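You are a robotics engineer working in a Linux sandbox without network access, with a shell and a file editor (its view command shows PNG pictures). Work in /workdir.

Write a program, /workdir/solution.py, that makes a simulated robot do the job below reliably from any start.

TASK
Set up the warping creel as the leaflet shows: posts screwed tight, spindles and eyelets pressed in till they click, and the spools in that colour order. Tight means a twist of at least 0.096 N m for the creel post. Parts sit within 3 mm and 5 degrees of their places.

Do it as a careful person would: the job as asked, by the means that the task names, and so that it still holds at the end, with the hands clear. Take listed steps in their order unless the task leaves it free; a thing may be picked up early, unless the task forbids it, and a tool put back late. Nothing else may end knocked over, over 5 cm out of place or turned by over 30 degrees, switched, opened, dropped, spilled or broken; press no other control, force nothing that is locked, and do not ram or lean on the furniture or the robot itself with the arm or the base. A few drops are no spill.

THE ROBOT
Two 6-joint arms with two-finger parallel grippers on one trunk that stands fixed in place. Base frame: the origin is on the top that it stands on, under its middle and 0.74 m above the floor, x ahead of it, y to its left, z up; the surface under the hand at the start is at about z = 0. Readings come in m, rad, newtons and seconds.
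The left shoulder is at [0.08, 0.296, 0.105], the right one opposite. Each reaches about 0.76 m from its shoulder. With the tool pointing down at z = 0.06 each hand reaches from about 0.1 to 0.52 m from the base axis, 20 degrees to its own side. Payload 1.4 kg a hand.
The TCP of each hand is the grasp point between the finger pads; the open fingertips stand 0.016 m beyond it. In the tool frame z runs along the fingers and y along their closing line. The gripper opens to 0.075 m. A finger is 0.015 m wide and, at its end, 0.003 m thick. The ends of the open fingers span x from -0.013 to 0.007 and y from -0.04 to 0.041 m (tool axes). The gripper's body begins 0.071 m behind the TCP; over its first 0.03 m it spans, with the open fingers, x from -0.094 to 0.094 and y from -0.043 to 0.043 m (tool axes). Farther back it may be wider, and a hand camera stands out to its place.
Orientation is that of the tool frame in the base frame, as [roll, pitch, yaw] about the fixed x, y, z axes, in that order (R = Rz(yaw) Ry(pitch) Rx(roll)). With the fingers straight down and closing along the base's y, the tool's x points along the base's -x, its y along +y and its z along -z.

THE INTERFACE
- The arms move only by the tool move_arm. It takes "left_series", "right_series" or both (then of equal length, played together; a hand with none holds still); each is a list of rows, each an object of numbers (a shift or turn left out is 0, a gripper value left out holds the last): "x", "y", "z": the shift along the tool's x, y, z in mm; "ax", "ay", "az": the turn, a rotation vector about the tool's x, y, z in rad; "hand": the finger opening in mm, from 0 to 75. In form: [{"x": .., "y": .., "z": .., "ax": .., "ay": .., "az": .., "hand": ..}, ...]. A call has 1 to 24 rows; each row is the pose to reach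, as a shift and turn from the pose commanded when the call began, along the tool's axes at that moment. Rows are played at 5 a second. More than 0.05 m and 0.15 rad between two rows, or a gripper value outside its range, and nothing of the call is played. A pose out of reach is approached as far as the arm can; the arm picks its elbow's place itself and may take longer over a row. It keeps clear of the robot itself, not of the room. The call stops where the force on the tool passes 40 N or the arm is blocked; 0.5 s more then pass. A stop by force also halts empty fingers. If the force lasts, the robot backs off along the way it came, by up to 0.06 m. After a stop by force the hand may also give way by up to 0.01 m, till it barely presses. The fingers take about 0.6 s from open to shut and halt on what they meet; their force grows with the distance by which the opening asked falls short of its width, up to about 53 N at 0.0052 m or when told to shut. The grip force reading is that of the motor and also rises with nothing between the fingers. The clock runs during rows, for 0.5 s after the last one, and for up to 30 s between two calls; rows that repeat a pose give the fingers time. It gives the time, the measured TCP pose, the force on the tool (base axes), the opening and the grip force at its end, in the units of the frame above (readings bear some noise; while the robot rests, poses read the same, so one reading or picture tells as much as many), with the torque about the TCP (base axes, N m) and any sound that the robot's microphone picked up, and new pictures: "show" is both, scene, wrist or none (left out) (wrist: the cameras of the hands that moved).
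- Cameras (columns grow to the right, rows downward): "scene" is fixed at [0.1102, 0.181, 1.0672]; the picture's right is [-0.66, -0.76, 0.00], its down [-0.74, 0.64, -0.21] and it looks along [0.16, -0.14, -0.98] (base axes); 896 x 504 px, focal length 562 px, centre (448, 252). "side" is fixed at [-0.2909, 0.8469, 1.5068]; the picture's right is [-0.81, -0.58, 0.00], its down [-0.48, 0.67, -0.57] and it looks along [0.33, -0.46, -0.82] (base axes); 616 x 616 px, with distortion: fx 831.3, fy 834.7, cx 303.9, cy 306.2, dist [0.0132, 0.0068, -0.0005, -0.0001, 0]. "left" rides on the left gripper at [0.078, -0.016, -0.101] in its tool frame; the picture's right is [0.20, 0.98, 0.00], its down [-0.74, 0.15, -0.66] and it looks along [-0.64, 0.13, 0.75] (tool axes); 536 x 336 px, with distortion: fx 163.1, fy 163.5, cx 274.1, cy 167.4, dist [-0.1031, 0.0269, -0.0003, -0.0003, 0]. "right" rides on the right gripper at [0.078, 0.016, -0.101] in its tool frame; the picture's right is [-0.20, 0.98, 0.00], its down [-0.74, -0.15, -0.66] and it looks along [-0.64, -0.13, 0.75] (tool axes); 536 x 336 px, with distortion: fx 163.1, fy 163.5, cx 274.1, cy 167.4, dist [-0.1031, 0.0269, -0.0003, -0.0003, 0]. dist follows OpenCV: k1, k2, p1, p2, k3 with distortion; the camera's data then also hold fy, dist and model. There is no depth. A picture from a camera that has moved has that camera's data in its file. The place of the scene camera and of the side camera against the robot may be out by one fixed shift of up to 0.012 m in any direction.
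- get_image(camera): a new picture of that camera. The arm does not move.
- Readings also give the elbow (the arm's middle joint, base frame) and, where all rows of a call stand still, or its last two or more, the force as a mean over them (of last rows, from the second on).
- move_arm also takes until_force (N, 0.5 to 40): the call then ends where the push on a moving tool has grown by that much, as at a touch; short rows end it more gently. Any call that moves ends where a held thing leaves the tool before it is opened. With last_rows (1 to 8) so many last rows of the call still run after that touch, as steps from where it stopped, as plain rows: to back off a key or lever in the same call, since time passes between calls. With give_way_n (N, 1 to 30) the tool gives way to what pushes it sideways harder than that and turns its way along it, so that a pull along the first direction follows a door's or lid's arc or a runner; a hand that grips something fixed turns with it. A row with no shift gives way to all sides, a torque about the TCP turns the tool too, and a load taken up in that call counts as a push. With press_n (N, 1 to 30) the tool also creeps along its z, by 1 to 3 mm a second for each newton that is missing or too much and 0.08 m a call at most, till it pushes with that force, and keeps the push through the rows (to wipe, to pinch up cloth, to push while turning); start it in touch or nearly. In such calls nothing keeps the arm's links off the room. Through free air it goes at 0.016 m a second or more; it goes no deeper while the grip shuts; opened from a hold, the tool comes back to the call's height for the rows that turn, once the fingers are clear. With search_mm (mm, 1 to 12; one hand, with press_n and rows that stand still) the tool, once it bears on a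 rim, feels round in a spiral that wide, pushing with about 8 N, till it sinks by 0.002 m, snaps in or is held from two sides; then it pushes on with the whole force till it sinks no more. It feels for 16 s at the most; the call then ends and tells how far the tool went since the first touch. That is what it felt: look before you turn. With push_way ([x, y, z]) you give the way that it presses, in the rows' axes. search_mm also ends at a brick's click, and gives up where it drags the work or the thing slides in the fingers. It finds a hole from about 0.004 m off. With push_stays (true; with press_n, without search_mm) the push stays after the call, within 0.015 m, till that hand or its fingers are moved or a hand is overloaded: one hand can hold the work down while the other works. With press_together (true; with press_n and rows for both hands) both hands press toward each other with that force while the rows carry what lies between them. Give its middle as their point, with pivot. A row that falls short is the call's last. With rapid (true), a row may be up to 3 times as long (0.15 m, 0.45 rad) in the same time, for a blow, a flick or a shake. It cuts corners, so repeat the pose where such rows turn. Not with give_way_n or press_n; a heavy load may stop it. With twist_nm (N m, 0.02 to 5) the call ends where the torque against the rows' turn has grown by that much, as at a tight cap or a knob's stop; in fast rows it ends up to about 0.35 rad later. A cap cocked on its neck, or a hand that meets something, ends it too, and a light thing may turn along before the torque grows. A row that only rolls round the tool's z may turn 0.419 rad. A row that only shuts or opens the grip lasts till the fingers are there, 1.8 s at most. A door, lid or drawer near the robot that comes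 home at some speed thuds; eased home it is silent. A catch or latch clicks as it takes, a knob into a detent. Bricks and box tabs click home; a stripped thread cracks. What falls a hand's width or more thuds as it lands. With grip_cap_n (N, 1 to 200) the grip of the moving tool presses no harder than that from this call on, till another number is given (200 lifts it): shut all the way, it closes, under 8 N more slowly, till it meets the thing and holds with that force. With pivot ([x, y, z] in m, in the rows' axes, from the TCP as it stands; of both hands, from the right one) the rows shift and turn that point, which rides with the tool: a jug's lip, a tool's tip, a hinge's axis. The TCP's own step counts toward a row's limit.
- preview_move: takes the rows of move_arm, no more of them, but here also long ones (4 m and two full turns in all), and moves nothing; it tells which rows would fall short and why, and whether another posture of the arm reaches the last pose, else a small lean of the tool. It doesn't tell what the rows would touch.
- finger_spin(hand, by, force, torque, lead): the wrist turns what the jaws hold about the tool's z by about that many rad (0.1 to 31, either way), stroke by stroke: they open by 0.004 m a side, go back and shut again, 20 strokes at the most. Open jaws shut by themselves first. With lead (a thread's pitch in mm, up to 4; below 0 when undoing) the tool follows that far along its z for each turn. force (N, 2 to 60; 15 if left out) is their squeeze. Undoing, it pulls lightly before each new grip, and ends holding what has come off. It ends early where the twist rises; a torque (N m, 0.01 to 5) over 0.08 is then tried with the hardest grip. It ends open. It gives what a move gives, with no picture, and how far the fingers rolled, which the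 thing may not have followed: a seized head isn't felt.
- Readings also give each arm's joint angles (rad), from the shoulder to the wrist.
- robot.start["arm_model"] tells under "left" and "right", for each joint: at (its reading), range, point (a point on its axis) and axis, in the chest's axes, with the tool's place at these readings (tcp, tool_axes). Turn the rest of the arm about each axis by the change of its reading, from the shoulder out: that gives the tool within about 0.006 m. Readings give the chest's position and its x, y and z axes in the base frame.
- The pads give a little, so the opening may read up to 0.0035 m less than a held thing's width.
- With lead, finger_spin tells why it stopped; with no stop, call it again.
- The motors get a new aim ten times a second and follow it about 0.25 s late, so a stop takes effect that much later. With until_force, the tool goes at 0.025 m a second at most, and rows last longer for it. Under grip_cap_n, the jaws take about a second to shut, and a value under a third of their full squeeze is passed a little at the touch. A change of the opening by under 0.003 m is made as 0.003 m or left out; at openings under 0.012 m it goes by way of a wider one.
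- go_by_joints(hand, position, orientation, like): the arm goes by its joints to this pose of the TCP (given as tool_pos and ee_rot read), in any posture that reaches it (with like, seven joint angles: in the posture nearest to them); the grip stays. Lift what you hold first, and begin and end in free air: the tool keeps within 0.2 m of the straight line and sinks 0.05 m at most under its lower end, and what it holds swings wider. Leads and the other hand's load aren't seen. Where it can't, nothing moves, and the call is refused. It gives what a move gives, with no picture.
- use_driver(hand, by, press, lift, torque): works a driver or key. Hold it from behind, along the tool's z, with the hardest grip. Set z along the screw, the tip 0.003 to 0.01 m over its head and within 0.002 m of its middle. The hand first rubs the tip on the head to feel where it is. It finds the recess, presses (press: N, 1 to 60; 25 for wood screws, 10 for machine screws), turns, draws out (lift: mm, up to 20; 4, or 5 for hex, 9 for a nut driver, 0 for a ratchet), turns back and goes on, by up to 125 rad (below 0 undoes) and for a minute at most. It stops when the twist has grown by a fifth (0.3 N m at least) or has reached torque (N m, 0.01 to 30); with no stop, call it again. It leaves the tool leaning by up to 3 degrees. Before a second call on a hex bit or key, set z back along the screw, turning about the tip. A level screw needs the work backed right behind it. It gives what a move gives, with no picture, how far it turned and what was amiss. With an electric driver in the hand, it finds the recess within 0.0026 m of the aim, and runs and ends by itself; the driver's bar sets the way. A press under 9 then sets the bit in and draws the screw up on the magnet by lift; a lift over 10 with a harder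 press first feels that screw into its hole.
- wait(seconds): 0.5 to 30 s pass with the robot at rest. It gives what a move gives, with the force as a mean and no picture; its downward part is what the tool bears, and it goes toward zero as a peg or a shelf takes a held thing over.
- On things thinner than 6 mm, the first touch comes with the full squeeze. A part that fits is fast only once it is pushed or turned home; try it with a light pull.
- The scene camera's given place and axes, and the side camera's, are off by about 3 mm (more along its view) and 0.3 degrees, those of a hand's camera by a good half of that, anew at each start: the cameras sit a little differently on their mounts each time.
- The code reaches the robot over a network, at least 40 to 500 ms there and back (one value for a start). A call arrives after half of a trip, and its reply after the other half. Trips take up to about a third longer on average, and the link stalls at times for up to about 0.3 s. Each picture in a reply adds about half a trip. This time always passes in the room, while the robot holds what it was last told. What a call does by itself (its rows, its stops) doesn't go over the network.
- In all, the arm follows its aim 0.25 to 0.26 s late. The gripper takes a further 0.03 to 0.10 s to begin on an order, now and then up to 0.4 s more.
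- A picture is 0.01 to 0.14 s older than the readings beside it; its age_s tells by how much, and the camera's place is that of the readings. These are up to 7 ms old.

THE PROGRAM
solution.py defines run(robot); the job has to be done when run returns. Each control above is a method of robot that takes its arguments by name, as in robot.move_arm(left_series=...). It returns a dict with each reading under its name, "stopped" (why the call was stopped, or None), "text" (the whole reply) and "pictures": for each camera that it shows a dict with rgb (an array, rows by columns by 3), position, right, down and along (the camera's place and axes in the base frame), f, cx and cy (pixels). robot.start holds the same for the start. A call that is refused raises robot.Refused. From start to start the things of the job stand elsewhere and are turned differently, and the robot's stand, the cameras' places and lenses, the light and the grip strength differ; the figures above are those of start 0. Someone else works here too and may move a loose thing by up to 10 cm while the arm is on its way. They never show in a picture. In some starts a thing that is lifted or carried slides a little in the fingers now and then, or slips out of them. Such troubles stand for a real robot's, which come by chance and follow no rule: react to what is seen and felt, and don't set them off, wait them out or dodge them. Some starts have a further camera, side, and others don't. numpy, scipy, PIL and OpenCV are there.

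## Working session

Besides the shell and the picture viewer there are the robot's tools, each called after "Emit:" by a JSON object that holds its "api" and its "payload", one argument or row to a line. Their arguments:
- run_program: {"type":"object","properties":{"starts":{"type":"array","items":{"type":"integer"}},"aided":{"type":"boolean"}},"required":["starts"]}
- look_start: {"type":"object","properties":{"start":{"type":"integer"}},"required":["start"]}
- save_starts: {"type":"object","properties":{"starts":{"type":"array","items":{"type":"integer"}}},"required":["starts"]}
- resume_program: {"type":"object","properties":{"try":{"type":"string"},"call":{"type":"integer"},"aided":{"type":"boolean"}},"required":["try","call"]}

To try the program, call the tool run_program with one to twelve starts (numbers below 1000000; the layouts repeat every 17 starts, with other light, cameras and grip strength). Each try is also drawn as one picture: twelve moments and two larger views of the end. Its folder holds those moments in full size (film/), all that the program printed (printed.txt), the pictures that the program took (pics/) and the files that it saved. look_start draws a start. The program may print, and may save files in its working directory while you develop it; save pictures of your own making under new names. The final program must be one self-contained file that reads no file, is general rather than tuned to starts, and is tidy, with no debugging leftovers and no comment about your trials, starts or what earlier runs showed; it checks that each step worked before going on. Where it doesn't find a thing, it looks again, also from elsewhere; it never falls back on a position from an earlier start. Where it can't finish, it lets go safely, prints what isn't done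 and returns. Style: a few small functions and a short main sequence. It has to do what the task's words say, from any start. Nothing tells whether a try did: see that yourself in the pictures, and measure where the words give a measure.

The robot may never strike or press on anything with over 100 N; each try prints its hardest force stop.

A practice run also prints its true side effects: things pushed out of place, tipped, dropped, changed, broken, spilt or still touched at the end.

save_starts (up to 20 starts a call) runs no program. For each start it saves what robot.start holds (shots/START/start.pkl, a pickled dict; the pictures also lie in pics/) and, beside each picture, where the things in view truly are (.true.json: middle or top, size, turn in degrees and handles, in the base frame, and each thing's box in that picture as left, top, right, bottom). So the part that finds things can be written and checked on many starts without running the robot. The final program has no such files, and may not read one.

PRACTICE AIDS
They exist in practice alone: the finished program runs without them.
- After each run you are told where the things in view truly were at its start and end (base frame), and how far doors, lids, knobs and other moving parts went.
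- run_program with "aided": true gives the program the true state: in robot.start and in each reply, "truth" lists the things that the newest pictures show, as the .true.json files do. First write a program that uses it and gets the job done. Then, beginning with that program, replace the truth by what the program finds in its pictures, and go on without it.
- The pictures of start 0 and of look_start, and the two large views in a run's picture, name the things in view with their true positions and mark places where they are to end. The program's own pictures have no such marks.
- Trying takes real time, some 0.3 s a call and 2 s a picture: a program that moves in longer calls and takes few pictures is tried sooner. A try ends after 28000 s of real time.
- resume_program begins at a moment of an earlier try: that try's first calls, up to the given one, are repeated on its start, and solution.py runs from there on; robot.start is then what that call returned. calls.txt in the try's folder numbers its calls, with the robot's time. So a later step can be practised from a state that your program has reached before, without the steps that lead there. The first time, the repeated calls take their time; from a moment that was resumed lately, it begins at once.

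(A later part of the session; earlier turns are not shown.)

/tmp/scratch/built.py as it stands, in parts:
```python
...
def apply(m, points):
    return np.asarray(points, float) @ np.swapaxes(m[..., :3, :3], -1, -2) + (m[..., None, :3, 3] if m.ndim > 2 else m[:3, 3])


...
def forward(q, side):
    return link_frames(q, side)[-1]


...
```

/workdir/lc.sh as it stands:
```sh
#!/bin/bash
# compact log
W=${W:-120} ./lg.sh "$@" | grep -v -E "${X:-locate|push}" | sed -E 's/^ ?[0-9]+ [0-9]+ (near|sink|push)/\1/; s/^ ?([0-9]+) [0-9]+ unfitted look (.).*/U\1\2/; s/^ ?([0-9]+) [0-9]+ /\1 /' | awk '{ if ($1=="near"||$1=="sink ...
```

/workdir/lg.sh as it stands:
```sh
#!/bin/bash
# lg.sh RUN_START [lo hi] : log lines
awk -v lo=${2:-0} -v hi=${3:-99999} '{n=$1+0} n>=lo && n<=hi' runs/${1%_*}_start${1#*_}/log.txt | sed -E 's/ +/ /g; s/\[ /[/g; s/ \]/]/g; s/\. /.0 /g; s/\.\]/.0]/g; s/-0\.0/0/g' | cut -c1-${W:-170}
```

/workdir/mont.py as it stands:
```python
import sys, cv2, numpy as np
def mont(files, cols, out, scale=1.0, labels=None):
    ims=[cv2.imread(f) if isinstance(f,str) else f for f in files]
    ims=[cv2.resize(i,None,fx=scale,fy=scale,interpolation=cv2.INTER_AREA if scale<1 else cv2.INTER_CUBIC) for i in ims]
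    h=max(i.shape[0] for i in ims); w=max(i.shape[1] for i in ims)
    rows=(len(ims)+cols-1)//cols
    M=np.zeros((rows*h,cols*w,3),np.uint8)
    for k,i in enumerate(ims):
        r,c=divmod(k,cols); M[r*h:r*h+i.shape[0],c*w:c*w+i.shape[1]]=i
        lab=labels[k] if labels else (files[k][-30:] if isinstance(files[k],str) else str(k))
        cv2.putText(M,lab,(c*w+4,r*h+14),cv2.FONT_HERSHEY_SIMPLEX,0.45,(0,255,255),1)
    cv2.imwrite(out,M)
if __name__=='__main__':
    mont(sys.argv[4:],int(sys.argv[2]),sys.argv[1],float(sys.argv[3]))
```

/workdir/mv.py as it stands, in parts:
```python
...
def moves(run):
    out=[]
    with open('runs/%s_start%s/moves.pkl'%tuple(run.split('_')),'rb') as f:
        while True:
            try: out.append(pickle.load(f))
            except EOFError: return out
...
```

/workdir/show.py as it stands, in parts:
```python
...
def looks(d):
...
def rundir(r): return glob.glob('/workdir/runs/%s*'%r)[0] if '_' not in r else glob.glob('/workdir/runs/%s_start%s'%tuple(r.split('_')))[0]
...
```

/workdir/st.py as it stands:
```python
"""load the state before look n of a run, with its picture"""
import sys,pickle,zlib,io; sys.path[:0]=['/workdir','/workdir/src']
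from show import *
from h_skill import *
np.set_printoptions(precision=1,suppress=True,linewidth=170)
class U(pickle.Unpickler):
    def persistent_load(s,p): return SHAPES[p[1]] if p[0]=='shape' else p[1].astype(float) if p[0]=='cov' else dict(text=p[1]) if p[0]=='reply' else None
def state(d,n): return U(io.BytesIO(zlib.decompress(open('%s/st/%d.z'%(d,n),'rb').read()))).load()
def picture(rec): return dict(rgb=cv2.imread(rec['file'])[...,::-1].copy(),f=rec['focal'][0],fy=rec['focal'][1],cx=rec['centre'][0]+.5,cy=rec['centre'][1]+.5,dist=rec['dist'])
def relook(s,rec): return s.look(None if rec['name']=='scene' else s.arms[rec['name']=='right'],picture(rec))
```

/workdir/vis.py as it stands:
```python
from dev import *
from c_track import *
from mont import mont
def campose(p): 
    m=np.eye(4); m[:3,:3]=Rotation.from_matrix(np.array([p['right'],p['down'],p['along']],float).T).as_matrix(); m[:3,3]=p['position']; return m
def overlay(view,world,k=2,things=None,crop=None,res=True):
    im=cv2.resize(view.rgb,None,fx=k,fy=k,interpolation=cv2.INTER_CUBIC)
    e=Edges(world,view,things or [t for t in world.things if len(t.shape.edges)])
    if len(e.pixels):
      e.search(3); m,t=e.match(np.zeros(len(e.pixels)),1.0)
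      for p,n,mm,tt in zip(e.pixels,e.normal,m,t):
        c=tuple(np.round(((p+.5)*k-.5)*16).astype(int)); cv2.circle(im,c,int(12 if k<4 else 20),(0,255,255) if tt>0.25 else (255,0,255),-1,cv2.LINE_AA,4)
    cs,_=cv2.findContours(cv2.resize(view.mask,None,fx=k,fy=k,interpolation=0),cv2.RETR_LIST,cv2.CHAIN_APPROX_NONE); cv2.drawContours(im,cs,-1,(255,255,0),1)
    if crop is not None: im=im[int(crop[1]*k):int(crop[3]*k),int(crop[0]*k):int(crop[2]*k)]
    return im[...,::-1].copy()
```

View /workdir/v/m.png

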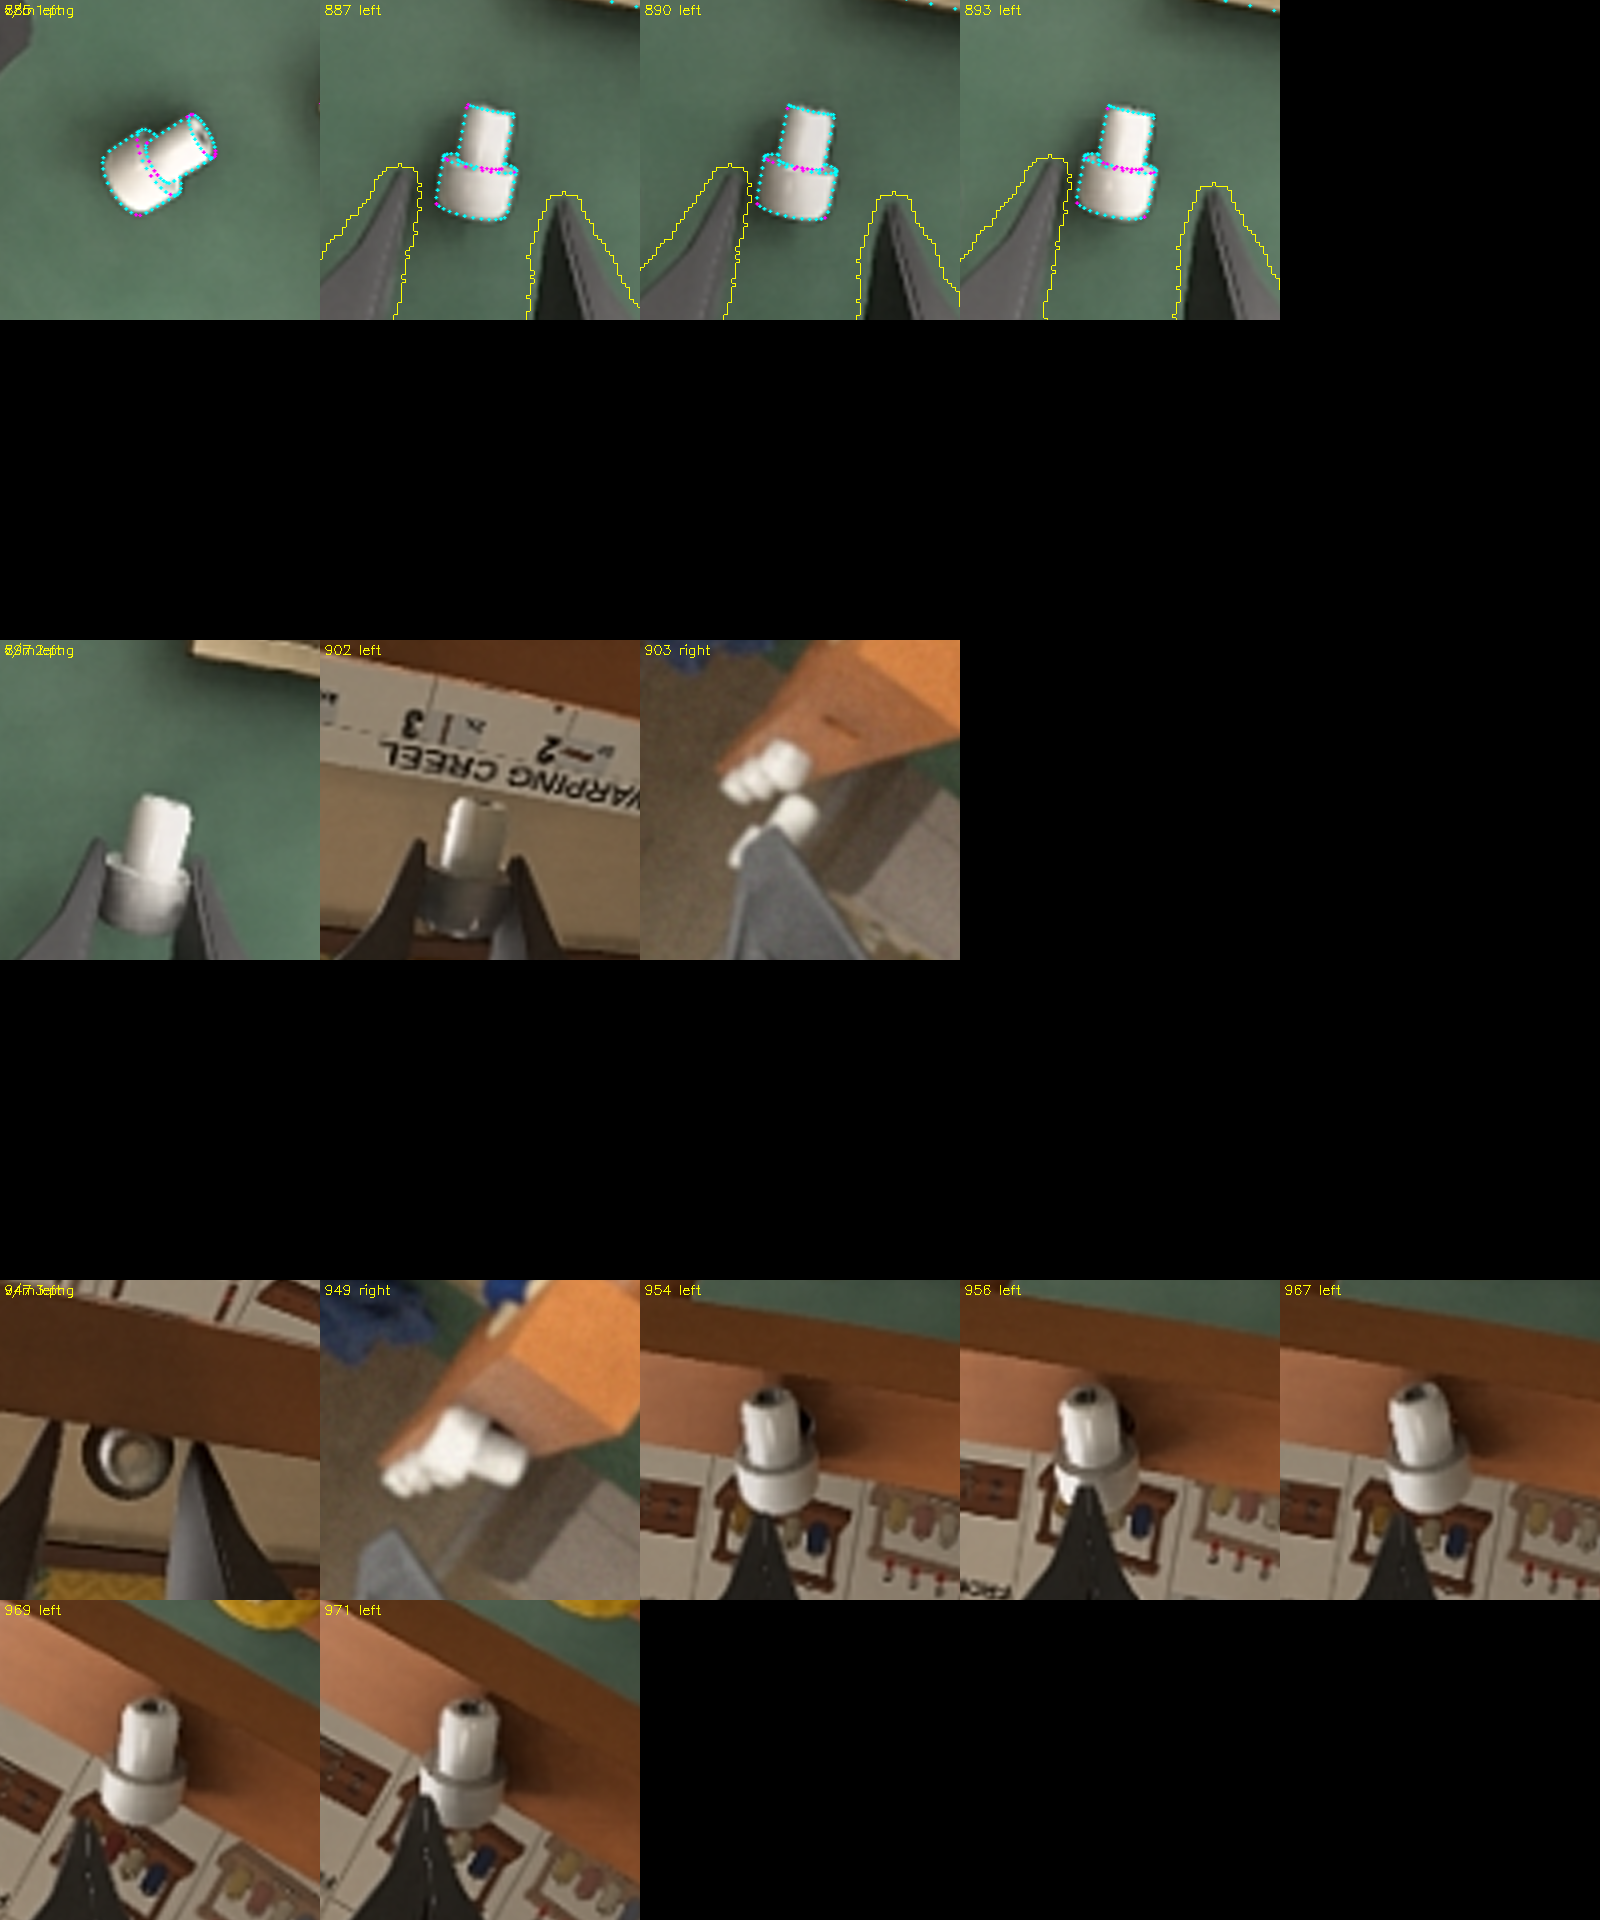

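```bash
cd /workdir; export OMP_NUM_THREADS=1; cat > t20.py <<'E'
import glob,re,sys
for d in sorted(glob.glob('/workdir/runs/%s_start*'%sys.argv[1])):
    print('==',d[-7:]); line=''
    for l in open(d+'/log.txt'):
        w=l[10:].strip(); nums=re.findall(r'-?\d+\.?\d*',w)
        if w.startswith('eyelet ['): print(line); line=l[:4]+' '+('L' if 'left' in w else 'R')+(' rest' if 'rest' in w else ''); on=1
        if not line: continue
        if w.startswith('gripped'): line+=' g'+nums[0]
        if w.startswith('hover'): line+=' H(%s %s %s)'%(nums[5],nums[7],nums[9])
        if w.startswith('hook'):
            line+=' %s'%nums[2] if float(nums[2])>-3.5 else ' |%s:'%nums[1]
        if w.startswith('eased'): line+=' E%.1f'%(14-float(nums[2]))
        if w.startswith('sink'): line+=' s%.1f'%(14-float(nums[2]))
        if w.startswith('down'): line+=' D%.1f'%(14-float(nums[2]))
        if w.startswith('seated'): line+=' S%s'%nums[2]
        if 'snap' in w: line+=' snap'
        if w.startswith('SNAG') and 'click' not in w: line+=' '+w
    print(line)
E
python t20.py 034
```

```text
== start73

 642 L g17.7 H(2.5 9.9 -89.5) |-0.6: -2.4 -1.9 3.2 E2.7 s3.4 s8.5 D8.9 S4.2 snap
 687 L g17.7 H(1.3 11.3 -96.) |-0.8: -0.7 2.8 E2.6 s7.4 D10.1 S3.9 snap
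 738 L rest g10.7
 756 L g17.7 H(2. 8.6 -95.2) -2.8 -0.2 3.4 E3.9 s8.5 D10.3 S3.7 snap
 797 L rest g25.5
 818 L g17.7 H(1.1 9. -102.3) -2.8 -2.9 -1.9 -2.3 3.3 E4.3 D6.1 S0.5 snap
== start74

 738 L g17.6 H(-8.3 15.8 123.6) -3.3 -1.0 0.5 4.0 E3.7 s10.8 D11.1 S4.6 snap
 785 L g17.5 H(5.9 10.2 -95.9) -2.6 -1.4 -0.6 4.0 E3.8 s8.1 D11.3 S3.5 snap
 828 L g17.5 H(-1.3 18. -159.8) |0.8: -0.4 -0.7 -0.4 -0.1 0.2 1.7 -2.2 -0.9 -1.2 -0.9 -0.6 0.2 2.0 E3.7 s12.0 D11.9 S1.7 snap
 885 L rest g10.7
 902 L g17.7 H(2.5 10.7 -101.9) -3.3 -1.4 -1.0 -0.8 -0.3 -0.1 -0.5 |3.3: -1.2 -0.5 1.5 E3.2 s8.3 D9.4 S3.9 snap
== start75

 703 R g17.6 H(1.3 12.7 -115.2) -2.2 -2.3 -3.0 -1.6 -1.2 3.2 E3.5 s6.0 D6.0 S4.9 snap
 746 R g2.2 SNAG the fingers missed the eyelet
 757 R rest g11.1 SNAG the eyelet did not come up
 771 R g17.6 H(3.7 10.7 -89.9) |-1.5: -0.8 -0.5 -0.2 0.8 0.9 0.6 |2.7: -1.9 -1.1 -0.3 0.7 E1.6 s3.5 s4.4 s6.3 D7.4 S4.4 snap
 837 L g17.6 H(-8.5 14.2 132.5) |0.5: -0.9 -1.9 -0.4 4.5 E2.2 s8.6 D11.7 S5.4 snap
 902 R g17.8 H(3. 9.1 -101.2) |-1.: -1.3 -0.4 0.5 3.6 E3.4 s4.8 s4.6 s5.9 D8.1 S4.3 snap
== start76

 684 R g17.7 H(1.4 8.8 -96.6) |-2.6: -1.3 -0.5 0.0 3.7 E3.7 s7.5 D7.7 S3.4 snap
 728 R g17.7 H(1.2 7.2 -89.7) |0.2: -1.8 -1.9 -0.9 4.2 E4.0 s8.0 D8.0 S4.6 snap
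 771 R g17.7 H(2.2 14.1 -127.4) -2.6 -0.7 -0.4 0.1 0.8 2.2 E4.2 s9.1 D9.2 S4.2 snap
 815 R g17.7 H(3. 12.5 -120.3) |0.9: -0.0 0.8 1.2 4.3 E4.2 s9.3 D9.3 S5. snap
== start77

 679 R g17.5 H(5.6 14.4 -115.1) -1.5 -1.7 -2.3 -2.4 -2.0 -2.3 -2.5 |3.5: -1.5 -2.4 -2.6 2.1 E1.9 s4.5 s4.6 s4.7 s4.4 -2.1 -1.9 -2.7 -2.4 -2.4 -2.3 -2.4 -1.7 -1.9 -2.4 -2.2 -1.1 -0.4 -0.7 -3.2 -1.6 -2.2 -2.3 -2.4 -2.7 -2.5 H(6.9 15. -114.3) |-3.1: 0.4 0.4 0.7 0.4 2.6 3.9 E3.3 s6.2 s6.0 s5.7 s5.5 |1.2: 0.5 0.5 0.4 0.8 0.3 3.4 E3.1 s4.0 s3.7 s4.2 s3.1 -2.2 1.4 1.8 1.6 1.5 2.8 4.3 E4.4 s4.4 s3.9 s4.2 s3.8 |2.7: 2.0 2.3 2.1 2.2 1.7 4.3 E4.1 s5.5 s5.4 s5.6 s4.6 2.0 3.0 2.8 3.0 2.8 3.1 3.0 E3.1 s5.2 s4.7 s6.0 s5.7 SNAG the eyelet does not go in
 831 R g17.7 H(2.8 14.4 -125.8) |1.1: -0.3 -0.2 -0.1 4.6 E5.0 s9.9 D10.0 S4.6 snap
 876 R g17.5 H(2.4 19. -147.) -1.7 -1.5 -1.4 -1.7 -1.4 -0.9 3.2 E4.7 s11.5 D11.6 S1.5 snap
 931 R rest g10.6
 949 R g17.8 H(3.6 7.8 -88.6) |-1.3: -0.0 0.1 -0.1 0.1 0.7 0.6 -2.7 -0.4 -0.5 -0.7 -0.6 -0.7 -0.6 |-1.3: -0.4 0.6 0.9 2.9 E5.0 s9.6 D9.6 S4.6 snap
1025 R g17.5 H(-8.2 14.1 129.2) |-1.5: -1.2 -1.2 -0.7 0.9 1.3 1.6 E1.2 s10.7 D10.3 S1. snap
== start78

 702 R rest g10.5
 722 L g17.5 H(3.1 16.2 -121.5) |-0.5: -0.6 1.9 2.6 E0.7 s9.3 D9.3 S4.8 snap
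 771 R rest g25.4
 790 R g17.5 H(2.8 6.9 -96.) |-1.: 0.0 -0.4 0.0 1.0 0.3 -0.0 -1.0 -0.7 -1.2 -1.0 -0.4 -0.8 -1.4 0.7 2.3 0.7 1.6 3.6 3.0 2.9 -1.3 -1.6 -1.4 -1.3 -1.1 -1.3 -1.7 0.3 2.9 1.6 1.9 2.8 2.9 2.5 H(3. 5.9 -95.7) -0.5 -0.3 -0.1 3.3 E3.6 s6.9 D6.8 S4.6 snap
 880 R g17.5 H(3.7 9.3 -88.7) |1.1: -1.0 -0.9 -0.7 -0.5 4.5 E3.9 s8.5 D9.0 S4.8 snap
 924 R g17.5 H(5.6 12.4 -92.1) |1.5: 1.1 1.3 1.0 2.6 1.9 0.8 0.7 1.1 1.7 3.8 E7.4 s11.7 D11.2 S1.7 snap
== start79

 679 L rest g25.1
 699 R g17.8 H(3.2 7.3 -91.9) |1.5: -2.3 -2.5 -1.6 1.8 E1.7 s8.7 D8.5 S4. snap
 746 L rest g25.3
 768 L g17.8 H(3. 8.3 -96.2) |-0.9: -0.8 -1.2 -1.5 0.0 -0.4 -0.5 |2.6: -1.2 -0.1 3.3 E4.2 s8.6 D8.6 S4.2 snap
 822 L g17.6 H(3.3 12.5 -101.) |0.5: -2.7 -2.5 -1.8 2.0 E2.3 s9.1 D9.2 S4.6 snap
 868 R g17.6 H(2.7 7.2 -89.1) |-1.4: -0.1 -0.2 -0.0 0.4 0.2 -0.4 -2.9 -0.5 -0.6 -0.2 0.3 -0.6 -1.0 -3.1 -0.5 -0.6 1.7 4.6 E4.5 s8.4 D8.4 S4.7 snap
== start80

 692 L g17.7 H(3.3 9.6 -92.7) -1.9 0.4 1.7 6.0 E6.2 s8.3 D8.7 S5. snap
 742 L g17.7 H(3.8 12.8 -125.2) |-2.2: -0.5 -1.7 -1.0 3.7 E2.8 s8.8 D8.9 S4.9 snap
 786 L g17.7 H(0.2 17.7 -155.8) |0.8: 0.1 0.2 0.1 0.5 0.8 1.9 |1.8: 0.0 0.1 -0.2 -0.2 -0.2 0.4 |-2.3: 0.1 1.1 0.5 -0.1 1.3 3.8 E3.9 s12.1 D12.0 S1.5 snap
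 851 L rest g15.3
 869 L SNAG the fingers do not get round the eyelet
 885 L g18.0 H(3.3 11.6 -111.2) |-2.2: 2.5 3.6 4.4 3.7 3.7 3.4 E2.6 s2.1 s3.3 s4.1 s4.4 |1.3: 3.2 3.6 3.2 3.0 3.8 3.8 E3.6 s3.0 s4.4 s3.4 s4.3 |-4.2: 4.5 4.8 3.7 3.7 4.3 4.9 E4.8 s5.7 s7.8 D7.9 S2.7
== start82

 934 R rest g25.5
 951 L g17.4 H(-7.1 15.2 134.2) |-0.1: -1.4 -3.3 -2.0 4.2 E3.6 s12.2 D11.6 S1.4 snap
1000 L g17.6 H(-9.4 14.1 131.3) |-0.7: -0.8 -2.5 -1.5 3.7 E4.8 s11.9 D10.9 S1.6 snap
1045 L rest g10.6
1063 L g17.6 H(2.7 7.5 -95.3) |0.3: -0.6 0.1 5.4 E4.7 s9.9 D8.6 S4.5 snap
1108 L g17.4 H(3.6 15.3 -110.2) |-0.1: 0.3 0.6 0.7 0.4 -1.8 -1.2 |0.8: 0.5 1.1 2.4 0.1 -1.3 -1.1 |-3.3: -0.4 -0.8 -0.8 -1.2 -1.1 -1.3 |3.7: 0.7 1.6 2.4 1.8 0.5 -1.2 |-5.2: -0.1 -0.5 -0.9 -1.0 -1.2 -0.9 H(3.7 15.7 -110.) -2.8 -0.8 1.4 2.8 E4.0 s7.1 D12.3 S5.2 snap
== start83

 697 L g17.8 H(3.9 12.1 -106.7) |-1.2: -0.6 -1.8 4.9 E5.2 s9.3 D9.5 S3.9 snap
 740 L rest g25.9
 759 L g17.8 H(5. 8.5 -88.8) -2.9 2.1 3.1 4.0 6.7 E7.3 s7.0 s10.9 D10.8 S4.5 snap
 803 L g17.8 H(3.4 12.1 -90.3) -3.1 0.1 0.5 5.2 E5.6 s9.4 D9.6 S4.4 snap
 848 L g17.5 H(2. 19.2 -152.) |0.4: -0.8 -0.7 -0.8 0.3 0.7 0.9 |1.9: -1.0 -0.4 0.2 1.1 2.9 E4.8 s12.5 D12.5 S1.5 snap
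```

```bash
cd /workdir; export OMP_NUM_THREADS=1; C=420 ./lc.sh 034_82 675 905;  python - <<'E'
from st import *
d=rundir('034_82'); prev=None
for r in looks(d):
    if 675<r['n']<900 and r['truth']:
        x=[(t['name'][:9],*np.round(np.array(t['centre'])*1000).astype(int).tolist(),t.get('tilt'),t.get('turn',t.get('yaw'))) for t in r['truth'] if t['name'] in('guide rail','spindle board')]
        m=[t for t in r['things'] if t[0]=='rail']
        if x!=prev: print(r['n'],x,m and (apply(m[0][1],Z*.01)*1000).round(),m and round(m[0][2]))
        prev=x
E
```

```text
 | U676r
676 seated [0.0 0 0.4 0.1 0.5 0] 2
676 CHECKPOINT 9 cpu 270
680 rail [309.0 674.5 18.0] left merit 8.9 [128.0 0.0 15.8 0.0 145.0 0.0] 
684 reached [-0.4 -1.1 2.3] [0.7 0.1 2.2]
685 gripped 29.4 [1.2 1.0 1.6 -0.1 0.0 0.1]
688 !! ['stopped in row 17 (left hand): the held thing left the tool; the commanded pose is now the measured one']
694 rescued [('spindle board', array([65.6, 7.2]), array([73.8, 47.5])), ('rail', array([53.6, 5.2]), array([67.1,
695 SNAG the rail is not to be seen in the hand 
697 lost rail -8
709 rail [272.9 518.1 38.0] left merit 8.6 [-134.3 0.0 19.5 0 -155.0 0] 
714 reached [-1.1 -1.1 -0.4] [-0.9 0.2 1.0]
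715 gripped 29.7 [-1.1 0.5 -1.5 0 -0.5 -0.4]
723 hover 0 0 [-2.4 -0.6 33.8] in hand [-130.6 0.9 -42.0 0.4 154.6 -0.1] | near [-0.2 0.1 14.8]
726 hover 0 1 [-0.7 0.7 15.1] in hand [-130.3 1.0 -42.3 0.5 154.6 -0.1] | sink 5 [-1.7 3.0 13.2] [2.9 -2.2 3.9]
730 hover 0 2 [0.3 0.1 23.3] in hand [-130.3 1.0 -42.3 0.5 154.7 -0.1] | near [0.5 -0.1 16.2] | sink 5 [-0.7 2.5 13.3] [2.1 -2.3 2.6]
735 hover 0 3 [-0.2 -1.4 22.7] in hand [-132.3 1.1 -43.5 0.7 154.4 -0.1] | near [-0.1 -0.3 16.4] | sink 5 [-0.8 2.0 12.6] [3.4 -1.9 3.4]
740 hover 0 4 [-0.8 0.7 22.9] in hand [-132.3 1.2 -43.5 0.7 154.4 0] | near [-0.3 -0.1 16.5] | sink 5 [-1.1 2.0 12.3] [1.1 -2.3 2.0]
745 hover 0 5 [-1.1 0.6 23.7] in hand [-132.3 1.2 -43.5 0.7 154.5 0.0] | near [-0.1 -0.2 17.1] | sink 5 [-1.3 2.5 12.8] [2.4 -1.2 3.3]
751 hover 0 6 [0 0.8 24.5] in hand [-131.7 0.7 -43.7 0.5 154.7 -0.1] | near [-1.1 -2.1 17.9] | near [-0.6 -1.0 17.6] | near [0 -1.2 16.5] | near [-0.1 -0.2 18.0] | sink 5 [-0.6 4.1 16.1] [1.8 -1.8 3.6]
759 hover 0 7 [-1.2 1.8 22.3] in hand [-132.7 0.6 -39.0 0.4 156.4 -0.2] | near [-1.3 0.2 16.5] | near [-0.6 -0.9 16.6] | sink 5 [-1.6 2.7 15.3] [0.8 -2.2 4.1]
765 hover 0 8 [-1.0 0.2 23.4] in hand [-133.0 0.6 -39.2 0.4 156.2 -0.2] | near [1.0 0.7 17.8] | sink 5 [0.2 3.9 14.9] [2.3 -1.6 5.0]
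770 hover 0 9 [0.8 0.8 21.8] in hand [-134.2 0.1 -38.5 0.2 156.0 -0.2] | near [-1.8 1.8 16.7] | sink 5 [-2.4 3.6 13.4] [2.1 -2.1 4.5]
775 hover 0 10 [-1.7 1.2 23.9] in hand [-134.1 0.0 -38.5 0.2 156.1 -0.2] | near [0.9 -0.5 16.8] | near [1.0 -0.8 17.1] | near [1.0 -0.3 16.5] | near [0.7 -0.3 17.0] | sink 5 [0 2.1 13.9] [1.5 -3.1 2.3]
783 hover 0 11 [1.1 0.1 22.8] in hand [-134.2 0 -38.3 0.2 156.2 -0.3] | near [0.8 2.6 16.9] | sink 5 [-0.4 4.4 13.5] [-0.5 -4.4 2.9]
789 hover 0 12 [1.1 0.7 23.7] in hand [-135.2 -0.3 -38.2 0.1 156.2 -0.3] | near [-2.1 0.3 17.0] | near [-2.0 0.1 15.5] | near [-2.6 0.1 16.7] | near [-2.3 -0.3 17.4] | sink 5 [-2.8 2.2 13.3] [1.6 -2.4 2.2]
795 SNAG the rail does not go in 
807 rail [435.8 278.4 10.8] left merit 9.5 [127.6 0.0 15.2 0.0 140.0 0.0] 
812 reached [0.7 0.5 0.1] [1.4 -1.8 3.0]
813 gripped 29.4 [0.5 -0.3 -1.0 0.3 0.3 -0.6]
816 !! ['the left upper arm leant on something, up to 7 N']
817 !! ['the left upper arm leant on something, up to 18 N']
818 !! ['the left upper arm leant on something, up to 12 N']
819 !! ['the left upper arm leant on something, up to 12 N'] | U820l
821 hover 0 0 [-55.6 -29.0 52.7] in hand [107.1 -1.5 -72.2 -0.8 -138.7 -0.3]
822 !! ['the left upper arm leant on something, up to 14 N']
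822 SNAG the rail met something 
823 !! ['the left upper arm leant on something, up to 9 N']
824 lost rail -8 | U833r
836 rescued [('spool board', array([107.6, 27.7]), array([109.6, 44.6])), ('rail', array([125.2, 4.8]), array([125
839 lost rail -36.63725535498782
843 rail [108.8 142.9 10.0] left merit 8.1 [128.0 0.0 15.8 0.0 145.0 0.0]  | U847l
848 !! ["left hand out of reach, approached as far as the arm can: row 4 (row 4: the arm would meet the robot's bo
848 SNAG the hand stopped short of the rail 
855 rail [108.8 143.3 10.0] left merit 7.6 [128.9 0.0 17.0 0.0 155.0 0.0] 
859 reached [0.5 0.8 0.7] [1.6 0.3 3.9]
860 gripped 29.4 [0.1 -0.6 0.5 -0.1 -0.2 0.4]
868 hover 0 0 [-1.3 -1.2 32.5] in hand [123.3 -0.2 -38.9 -0.1 -154.4 0.4] | near [-1.4 -1.7 14.5] | near [-0.5 -2.1 16.3] | near [-0.8 -1.8 16.8] | near [-0.2 -1.0 16.8]
874 hover 0 1 [-0.1 -0.8 16.7] in hand [123.3 -0.1 -38.7 -0.1 -154.5 0.3] | sink 5 [0.1 0.2 8.4] [0.8 0.7 0.8] | sink 10 [-0.1 0 4.2] [3.1 0.9 2.2]
878 seen [0.1 -0.1 4.0]
880 hover 1 0 [-2.3 -0.6 21.5] in hand [123.3 -0.2 -38.9 -0.1 -154.4 0.3] | near [0.2 0.3 15.7]
883 hover 1 1 [0.1 0.2 15.6] in hand [123.3 -0.2 -38.9 -0.1 -154.4 0.3] | sink 5 [-1.6 0.2 5.7] [2.4 -2.0 3.0] | sink 10 [-1.4 1.9 4.9] [1.4 -2.5 2.4]
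887 seen [-1.3 1.4 4.9]
888 down [0.4 1.3 2.9 -1.3 1.3 4.8] [0.9 -3.2 2.7]
892 seated [0.1 -0.4 0.9 -0.2 -0.3 0] 2
892 CHECKPOINT 10 cpu 377

676 [('guide rai', 307, 676, 18, 0, 0.0)] [309. 674.  18.] 2
678 [('guide rai', 307, 676, 18, 0, 0.0), ('spindle b', 307, 610, 14, 0, -90.0)] [309. 675.  18.] 2
687 [('guide rai', 306, 674, 38, 1, 0.0), ('spindle b', 307, 610, 14, 0, -90.0)] [307. 671.  39.] 2
694 [('guide rai', 271, 519, 38, 180, 29.0)] [286. 300. 219.] -2
703 [('guide rai', 271, 519, 38, 180, 29.0), ('spindle b', 315, 581, 14, 0, -84.0)] [] []
717 [('guide rai', 271, 518, 58, 179, 29.0), ('spindle b', 315, 581, 14, 0, -84.0)] [272. 516.  55.] 2
722 [('guide rai', 282, 300, 228, 175, -91.0)] [285. 299. 222.] 2
723 [('guide rai', 281, 300, 228, 175, -91.0)] [284. 299. 228.] 2
725 [('guide rai', 284, 302, 210, 175, -91.0)] [286. 300. 209.] 2
729 [('guide rai', 284, 301, 215, 175, -91.0)] [287. 300. 215.] 2
730 [('guide rai', 285, 301, 215, 175, -91.0)] [287. 299. 215.] 2
734 [('guide rai', 284, 301, 215, 175, -91.0)] [287. 297. 211.] 2
739 [('guide rai', 283, 303, 214, 175, -91.0), ('spindle b', 315, 581, 14, 0, -84.0)] [286. 300. 214.] 2
744 [('guide rai', 283, 304, 215, 175, -91.0), ('spindle b', 315, 581, 14, 0, -84.0)] [286. 300. 215.] 2
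750 [('guide rai', 284, 303, 215, 175, -92.0)] [287. 299. 210.] 2
751 [('guide rai', 284, 303, 215, 174, -92.0)] [286. 300. 216.] 2
758 [('guide rai', 284, 303, 209, 174, -91.0), ('spindle b', 315, 581, 14, 0, -84.0)] [286. 302. 216.] 1
764 [('guide rai', 284, 302, 213, 175, -91.0)] [286. 300. 216.] 1
769 [('guide rai', 285, 303, 213, 175, -92.0), ('spindle b', 315, 581, 14, 0, -84.0)] [288. 299. 207.] 2
774 [('guide rai', 284, 303, 213, 175, -91.0), ('spindle b', 315, 581, 14, 0, -84.0)] [287. 300. 214.] 2
782 [('guide rai', 285, 302, 213, 175, -91.0)] [288. 299. 214.] 2
788 [('guide rai', 285, 304, 214, 175, -91.0), ('spindle b', 315, 581, 14, 0, -84.0)] [287. 300. 211.] 2
799 [('guide rai', 433, 282, 24, 179, -83.0)] [435. 278.  26.] 0
802 [('guide rai', 434, 280, 10, 180, -83.0)] [436. 279.  11.] 2
815 [('guide rai', 432, 280, 28, 179, -83.0)] [435. 278.  30.] 2
820 [('guide rai', 128, 203, 197, 134, 148.0)] [195. 266. 231.] 2
829 [('guide rai', 107, 141, 16, 29, 168.0), ('spindle b', 315, 581, 14, 0, -84.0)] [] []
836 [('guide rai', 107, 141, 16, 29, 168.0)] [147. 171.  10.] -16
853 [('guide rai', 106, 145, 10, 0, 169.0)] [109. 143.  10.] 2
862 [('guide rai', 106, 145, 34, 0, 169.0)] [108. 144.  35.] 2
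867 [('guide rai', 284, 299, 223, 5, -91.0)] [285. 298. 224.] 2
873 [('guide rai', 285, 300, 209, 5, -91.0)] [287. 298. 212.] 2
877 [('guide rai', 285, 300, 203, 6, -91.0)] [286. 298. 206.] 2
882 [('guide rai', 286, 300, 200, 6, -91.0)] [287. 299. 202.] 2
886 [('guide rai', 285, 302, 195, 6, -91.0)] [286. 300. 197.] 2
890 [('guide rai', 286, 301, 193, 0, -91.0)] [288. 299. 194.] 2
896 [('guide rai', 286, 301, 193, 0, -91.0), ('spindle b', 315, 581, 14, 0, -84.0)] [288. 299. 193.] 2
898 [('guide rai', 286, 301, 193, 0, -91.0)] [288. 299. 193.] 2
```

```bash
cd /workdir; export OMP_NUM_THREADS=1; for d in runs/0{17,18,19,20,21,22,27,34}_start*; do [ -f $d/log.txt ] && awk -v d=$d '/merit/{k=$3; m=$0} /left the tool|thud|leant/{print d, $1, k, substr($0,12,90)}' $d/log.txt; done | grep -v " post " | cut -c6-150; echo; grep -h " rail \[.*merit" runs/0{22,27,34}_start*/log.txt | cut -c1-120
```

```text
019_start40 823 eyelet   !! ['heard: thud', 'stopped in row 12 (left hand): the held thing left the tool; the com
021_start45 410 spindle   !! ['stopped in row 11 (left hand): the held thing left the tool; the commanded pose is 
022_start53 483 blue   !! ['stopped in row 9 (right hand): the held thing left the tool; the commanded pose is 
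022_start56 261 spindle   !! ['stopped in row 18 (left hand): the held thing left the tool; the commanded pose is 
022_start56 1370 eyelet   !! ['heard: thud']
022_start58 665 rail   !! ['stopped in row 5 (left hand): the held thing left the tool; the commanded pose is n
027_start69 793 eyelet   !! ['heard: thud']
034_start75 763 eyelet   !! ['heard: thud']
034_start79 613 rail   !! ['stopped in row 6 (left hand): the held thing left the tool; the commanded pose is n
034_start82 688 rail   !! ['stopped in row 17 (left hand): the held thing left the tool; the commanded pose is 
034_start82 816 rail   !! ['the left upper arm leant on something, up to 7 N']
034_start82 817 rail   !! ['the left upper arm leant on something, up to 18 N']
034_start82 818 rail   !! ['the left upper arm leant on something, up to 12 N']
034_start82 819 rail   !! ['the left upper arm leant on something, up to 12 N']
034_start82 822 rail   !! ['the left upper arm leant on something, up to 14 N']
034_start82 823 rail   !! ['the left upper arm leant on something, up to 9 N']

 638 1392   rail [314.1 582.6  18. ] left merit 13.0 [ 53.4   0.   16.4   0.  150.    0. ] 
 661 1427   rail [356.7 533.   18. ] left merit 13.3 [ 22.6   0.   15.2   0.  140.    0. ] 
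 608 1422   rail [359.9 675.1  18. ] left merit 9.7 [127.6   0.   15.2   0.  140.    0. ] 
 648 1396   rail [348.2 711.2  18. ] left merit 11.9 [ 82.6   0.   15.2   0.  140.    0. ] 
 656 1660   rail [306.8 581.6  18. ] left merit 12.8 [ -89.3    0.    19.5   -0.  -155.    -0. ] 
 685 1733   rail [314.1 599.1  18. ] left merit 7.7 [ -3.   0.  19.   0. 180.   0.] rest
 703 1774   rail [221.7 681.8  10.1] left merit 13.0 [ -57.9    0.    19.3   -0.  -145.    -0. ] 
 620 1533   rail [358.2 425.8  18. ] left merit 13.6 [ -7.    0.   15.8   0.  145.    0. ] 
 679 1662   rail [362.7 425.3  18. ] left merit 14.9 [ -6.6   0.   16.4   0.  150.    0. ] 
 598 1416   rail [195.4 759.9  18. ] left merit 12.3 [128.    0.   15.8   0.  145.    0. ] 
 613 1444   rail [194.4 759.7  18. ] left merit 10.6 [127.6   0.   15.2   0.  140.    0. ] 
 628 1474   rail [194.7 759.   18. ] left merit 12.3 [127.2   0.   14.5   0.  135.    0. ] 
 602 1552   rail [361.4 534.5  18. ] left merit 13.3 [ 23.4   0.   16.4   0.  150.    0. ] 
 598 1307   rail [303.9 719.3  18. ] left merit 12.4 [ 83.4   0.   16.4   0.  150.    0. ] 
 648 1443   rail [315.4 529.2  18. ] left merit 14.4 [ -30.1    0.    19.5   -0.  -160.    -0. ] 
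 602 1325   rail [307.7 680.5  18. ] left merit 9.2 [128.    0.   15.8   0.  145.    0. ] 
 541 1186   rail [306.4 730.5  18. ] left merit 7.8 [  29.2    0.    19.5   -0.  -165.    -0. ] rest
 560 1227   rail [122.6 486.3  10.6] left merit 12.2 [-132.9    0.    19.3   -0.  -145.    -0. ] 
 592 1307   rail [364.  564.6  18. ] left merit 12.7 [ 53.    0.   15.8   0.  145.    0. ] 
 541 1219   rail [306.1 569.6  18. ] left merit 13.2 [ -90.1    0.    19.5   -0.  -160.    -0. ] 
 590 1415   rail [364.8 673.   18. ] left merit 8.8 [128.    0.   15.8   0.  145.    0. ] 
 691 1553   rail [366.6 729.9  18. ] left merit 11.9 [ 82.6   0.   15.2   0.  140.    0. ] 
 653 1460   rail [308.3 576.4  18. ] left merit 12.0 [ -89.3    0.    19.5   -0.  -155.    -0. ] 
 631 1343   rail [362.2 427.6  18. ] left merit 13.6 [ -7.    0.   15.8   0.  145.    0. ] 
 614 1613   rail [361.9 425.5  18. ] left merit 14.2 [ -6.6   0.   16.4   0.  150.    0. ] 
 653 1475   rail [251.5 685.   18. ] left merit 11.7 [128.4   0.   16.4   0.  150.    0. ] 
 605 1362   rail [357.  524.3  18. ] left merit 13.3 [ 23.4   0.   16.4   0.  150.    0. ] 
 629 1421   rail [359.2 514.7  18. ] left merit 12.3 [108.4   0.   16.4   0.  150.    0. ] 
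 646 1581   rail [303.2 722.7  18. ] left merit 11.8 [ 83.    0.   15.8   0.  145.    0. ] 
 680 1694   rail [309.  674.5  18. ] left merit 8.9 [128.    0.   15.8   0.  145.    0. ] 
 709 1764   rail [272.9 518.1  38. ] left merit 8.6 [-134.3    0.    19.5   -0.  -155.    -0. ] 
 807 1958   rail [435.8 278.4  10.8] left merit 9.5 [127.6   0.   15.2   0.  140.    0. ] 
 843 2058   rail [108.8 142.9  10. ] left merit 8.1 [128.    0.   15.8   0.  145.    0. ] 
 855 2087   rail [108.8 143.3  10. ] left merit 7.6 [128.9   0.   17.    0.  155.    0. ] 
 649 1362   rail [316.6 726.8  18. ] left merit 8.3 [ 83.4   0.   16.4   0.  150.    0. ] 
```

```bash
cd /workdir; export OMP_NUM_THREADS=1; cat > t21.py <<'E'
from st import *
from mv import moves
np.set_printoptions(precision=1,suppress=True,linewidth=170)
for run,n in (('022_58',665),('034_79',613),('034_82',688)):
    d=rundir(run); print('==',run)
    for l in open(d+'/log.txt'):
        if l[:4].strip().isdigit() and n-9<=int(l[:4])<=n+9: print(l[:150].rstrip())
    for r in looks(d):
        if n-6<r['n']<n+16 and r['truth']:
            print(r['n'],[(t['name'][:9],*np.round(np.array(t['centre'])*1000).astype(int).tolist(),t.get('tilt'),t.get('turn',t.get('yaw'))) for t in r['truth'] if t['name'] in('guide rail',)], 'open %.1f'%(r['hands'][0][1]/MM))
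    for m in moves(run):
        if m['n']==n:
            T=forward(np.vstack([m['q0'],m['aims']]),m['side']); print((T[:,:3,3]/MM).round().astype(int).tolist()); print('stopped at',forward(m['q'],m['side'])[:3,3]/MM)
            print('tool y z-comp',T[:,2,1].round(2),'\n z',T[:,2,2].round(2))
E
python t21.py
```

```text
== 022_58
 656 1660   rail [306.8 581.6  18. ] left merit 12.8 [ -89.3    0.    19.5   -0.  -155.    -0. ]
 661 1674    reached [ 0.3 -0.4 -1.9] [2.3 0.9 3.2]
 662 1677    gripped 29.5 [ 0.6  0.4 -1.7  0.1 -0.1 -0.2]
 665 1682    !! ['stopped in row 5 (left hand): the held thing left the tool; the commanded pose is now the measured one']
 672 1697 SNAG the rail is not to be seen in the hand
 674 1705    lost rail -8
660 [('guide rai', 307, 577, 18, 0, 0.0)] open 43.0
664 [('guide rai', 307, 577, 36, 1, 0.0)] open 29.5
671 [('guide rai', 315, 594, 20, 1, 0.0)] open 0.0
672 [('guide rai', 315, 594, 20, 1, 0.0)] open 0.0
677 [('guide rai', 315, 594, 20, 1, 0.0)] open 8.0
679 [('guide rai', 315, 594, 20, 1, 0.0)] open 8.0
[[218, 574, 50], [225, 583, 81], [229, 588, 107], [229, 588, 107], [253, 568, 113], [273, 550, 121], [291, 530, 128], [309, 508, 136], [325, 485, 144], [341, 462, 152], [355, 437, 161], [367, 412, 170], [379, 386, 180], [388, 359, 191], [395, 333, 203], [401, 307, 215], [404, 281, 228], [404, 281, 228], [388, 254, 229], [376, 229, 237], [363, 205, 246], [349, 183, 255], [333, 163, 266], [316, 145, 276], [298, 129, 287]]
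stopped at [262.9 556.9 110.3]
tool y z-comp [-0.   0.1  0.1  0.1  0.2  0.2  0.3  0.3  0.2  0.2  0.2  0.1  0.1 -0.  -0.1 -0.2 -0.3 -0.3 -0.3 -0.3 -0.3 -0.3 -0.3 -0.2 -0.2] 
 z [-0.9 -0.9 -0.9 -0.9 -0.9 -1.  -1.  -1.  -1.  -1.  -1.  -1.  -1.  -0.9 -0.9 -0.9 -0.9 -0.9 -0.9 -0.9 -0.9 -0.9 -0.9 -0.9 -0.9]
== 034_79
 605 1362   rail [357.  524.3  18. ] left merit 13.3 [ 23.4   0.   16.4   0.  150.    0. ]
 609 1372    reached [-0.2  0.7  1.1] [-1.  -0.1  1.3]
 610 1374    gripped 29.5 [ 0.1 -0.4  0.8 -0.2  0.3  0.2]
 613 1380    !! ['stopped in row 6 (left hand): the held thing left the tool; the commanded pose is now the measured one']
 619 1392 SNAG the rail is not to be seen in the hand
 621 1401    lost rail -8
608 [('guide rai', 357, 526, 18, 0, 0.0)] open 43.1
612 [('guide rai', 355, 524, 36, 1, 0.0)] open 29.5
618 [('guide rai', 360, 516, 18, 0, -1.0)] open 0.0
619 [('guide rai', 360, 516, 18, 0, -1.0)] open 0.0
625 [('guide rai', 360, 516, 18, 0, -1.0)] open 8.0
627 [('guide rai', 360, 516, 18, 0, -1.0)] open 8.0
[[377, 532, 48], [379, 532, 73], [379, 531, 93], [379, 531, 93], [397, 505, 109], [410, 480, 124], [421, 454, 140], [430, 426, 155], [435, 398, 171], [438, 370, 186], [438, 341, 202], [435, 312, 217], [435, 312, 217], [429, 282, 229], [420, 253, 241], [409, 225, 252], [394, 198, 264], [377, 174, 275], [358, 151, 285], [337, 131, 296], [337, 131, 296], [338, 129, 277], [338, 127, 258], [336, 124, 232], [336, 124, 232]]
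stopped at [411.8 473.  123. ]
tool y z-comp [-0.  -0.  -0.  -0.   0.   0.   0.   0.1  0.1  0.1  0.1  0.1  0.1  0.2  0.2  0.2  0.2  0.2  0.2  0.2  0.2  0.1  0.1 -0.  -0. ] 
 z [-0.8 -0.8 -0.8 -0.8 -0.8 -0.8 -0.8 -0.8 -0.8 -0.8 -0.8 -0.8 -0.8 -0.8 -0.8 -0.8 -0.8 -0.8 -0.8 -0.8 -0.8 -0.8 -0.8 -0.9 -0.9]
== 034_82
 680 1694   rail [309.  674.5  18. ] left merit 8.9 [128.    0.   15.8   0.  145.    0. ]
 684 1706    reached [-0.4 -1.1  2.3] [0.7 0.1 2.2]
 685 1708    gripped 29.4 [ 1.2  1.   1.6 -0.1  0.   0.1]
 688 1715    !! ['stopped in row 17 (left hand): the held thing left the tool; the commanded pose is now the measured one']
 694 1726    rescued [('spindle board', array([65.6,  7.2]), array([73.8, 47.5])), ('rail', array([53.6,  5.2]), array([67.1,  7.3]))]
 695 1726 SNAG the rail is not to be seen in the hand
 697 1734    lost rail -8
683 [('guide rai', 307, 676, 18, 0, 0.0)] open 43.1
687 [('guide rai', 306, 674, 38, 1, 0.0)] open 29.4
694 [('guide rai', 271, 519, 38, 180, 29.0)] open 0.0
695 [('guide rai', 271, 519, 38, 180, 29.0)] open 0.0
701 [('guide rai', 271, 519, 38, 180, 29.0)] open 8.1
703 [('guide rai', 271, 519, 38, 180, 29.0)] open 8.1
[[436, 672, 46], [434, 655, 73], [432, 640, 101], [429, 625, 128], [425, 609, 155], [418, 592, 180], [411, 574, 205], [401, 556, 229], [390, 537, 252], [376, 519, 274], [361, 500, 295], [361, 500, 295], [352, 487, 284], [343, 474, 274], [333, 462, 265], [321, 451, 256], [309, 441, 248], [296, 434, 240], [283, 428, 234], [283, 428, 234], [283, 428, 234]]
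stopped at [314.2 444.7 249.2]
tool y z-comp [ 0.   0.   0.   0.   0.   0.   0.   0.   0.  -0.  -0.1 -0.1 -0.1 -0.1 -0.1 -0.1 -0.  -0.  -0.  -0.  -0. ] 
 z [-0.8 -0.8 -0.8 -0.8 -0.8 -0.8 -0.8 -0.8 -0.8 -0.8 -0.8 -0.8 -0.8 -0.8 -0.8 -0.8 -0.8 -0.8 -0.8 -0.8 -0.8]
```

```bash
cd /workdir; export OMP_NUM_THREADS=1; W=200 X=push ./lc.sh 034_76 305 340; W=200 X=push ./lc.sh 034_78 345 385; python show.py 034_76 314-326 -c 3 -k 1; cp v/m.png v/m1.png; python show.py 034_78 352-366 -c 3 -k 1;  cp v/m.png v/m2.png; python mont.py v/m.png 1 1 v/m1.png v/m2.png
```

```text
307 CHECKPOINT 2 cpu 93
311 locate spindle [372.5 233.9 14.2] [-1.0 -0.1 0] 53 0.68
311 spindle [334.4 230.8 11.0] left merit 9.7 [7.7 0.0 44.1 0 -125.0 0] 
315 reached [-3.4 0.3 3.8] [-6.6 3.5 10.2]
318 reached [-3.1 1.0 3.4] [-11.1 6.7 14.1]
321 !! ['stopped in row 8 (left hand): the force on the tool passed its limit at 40 N (the readings are from after the stop); the commanded pose is now the measured one']
321 SNAG the hand stopped short of the spindle 
329 locate spindle [396.9 506.8 16.3] [0.9 -0.5 0] 45 0.67
329 spindle [430.4 490.6 15.5] left merit 11.9 [-7.4 0.0 15.7 0.0 80.0 0.0] rest
333 reached [0.2 0.1 -0.5] [-0.2 0.4 2.1]
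334 gripped 10.7 [0 0 -1.1 -0.1 -0.2 -0.1]


346 CHECKPOINT 3 cpu 121
350 locate spindle [177.8 707.4 28.5] [0.8 0.5 -0.2] 49 0.67
350 spindle [210.2 725.7 16.9] left merit 11.3 [-10.3 0.0 29.1 0.0 75.0 0.0] rest
354 reached [-0.8 -0.2 -3.3] [1.2 0.1 0.3]
355 gripped 10.9 [-4.2 0.8 -2.9 -0.8 -1.2 -1.9] | U357l
360 rescued [('spindle board', array([88.5, 11.4]), array([92.7, 55.2])), ('rail', array([138.2, 7.6]), array([137.6, 7.5]))]
361 SNAG the tray came up with the spindle 
361 lost rail -13.889545942571727
363 locate rail [253.0 686.2 8.0] [0.0 0.0 1.0] 39 0.82
367 locate spindle [127.1 504.1 24.6] [-0.1 -1.0 -0.2] 45 0.62
367 spindle [125.1 467.6 14.5] left merit 12.0 [8.2 0.0 37.3 0.0 -85.0 0.0] rest
371 reached [-0.2 -0.8 -0.2] [-1.2 0.1 2.5]
372 gripped 10.5 [-1.2 -0.2 -0.7 0 -0.4 -0.5]
384 locate spindle [84.8 502.4 16.2] [-0.8 -0.5 -0.1] 60 0.78
384 spindle [53.1 482.0 11.5] left merit 14.9 [-8.4 0.0 21.4 0.0 120.0 0.0] 

314 left True bas:32/89 spi:80/130 lab:7/10 rai:38/78 pos:41/63 spi:28/52 spi:22/41 spi:7/21
317 left True bas:30/87 spi:80/130 lab:10/14 rai:39/83 pos:40/61 spi:28/52 spi:19/37 spi:6/20
320 left True bas:32/90 spi:82/130 lab:12/16 rai:39/82 pos:38/60 spi:29/51 spi:20/36 spi:6/20
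353 left True spi:68/101 rai:97/131 spi:25/39
357 left False spi:12/103 rai:5/136 spi:14/27
360 left True spi:55/93 rai:8/138 spi:23/39
363 scene True bas:37/70 spi:97/151 spo:96/142 lab:12/16 pos:10/22 pos:7/15 blu:16/24 red:11/16 yel:13/24 whi:15/24 spi:11/23 spi:10/22 spi:11/23 spi:4/19
365 left True bas:24/45 spi:102/164 rai:49/61 pos:10/20 spi:12/35 spi:1/3 spi:8/43
```

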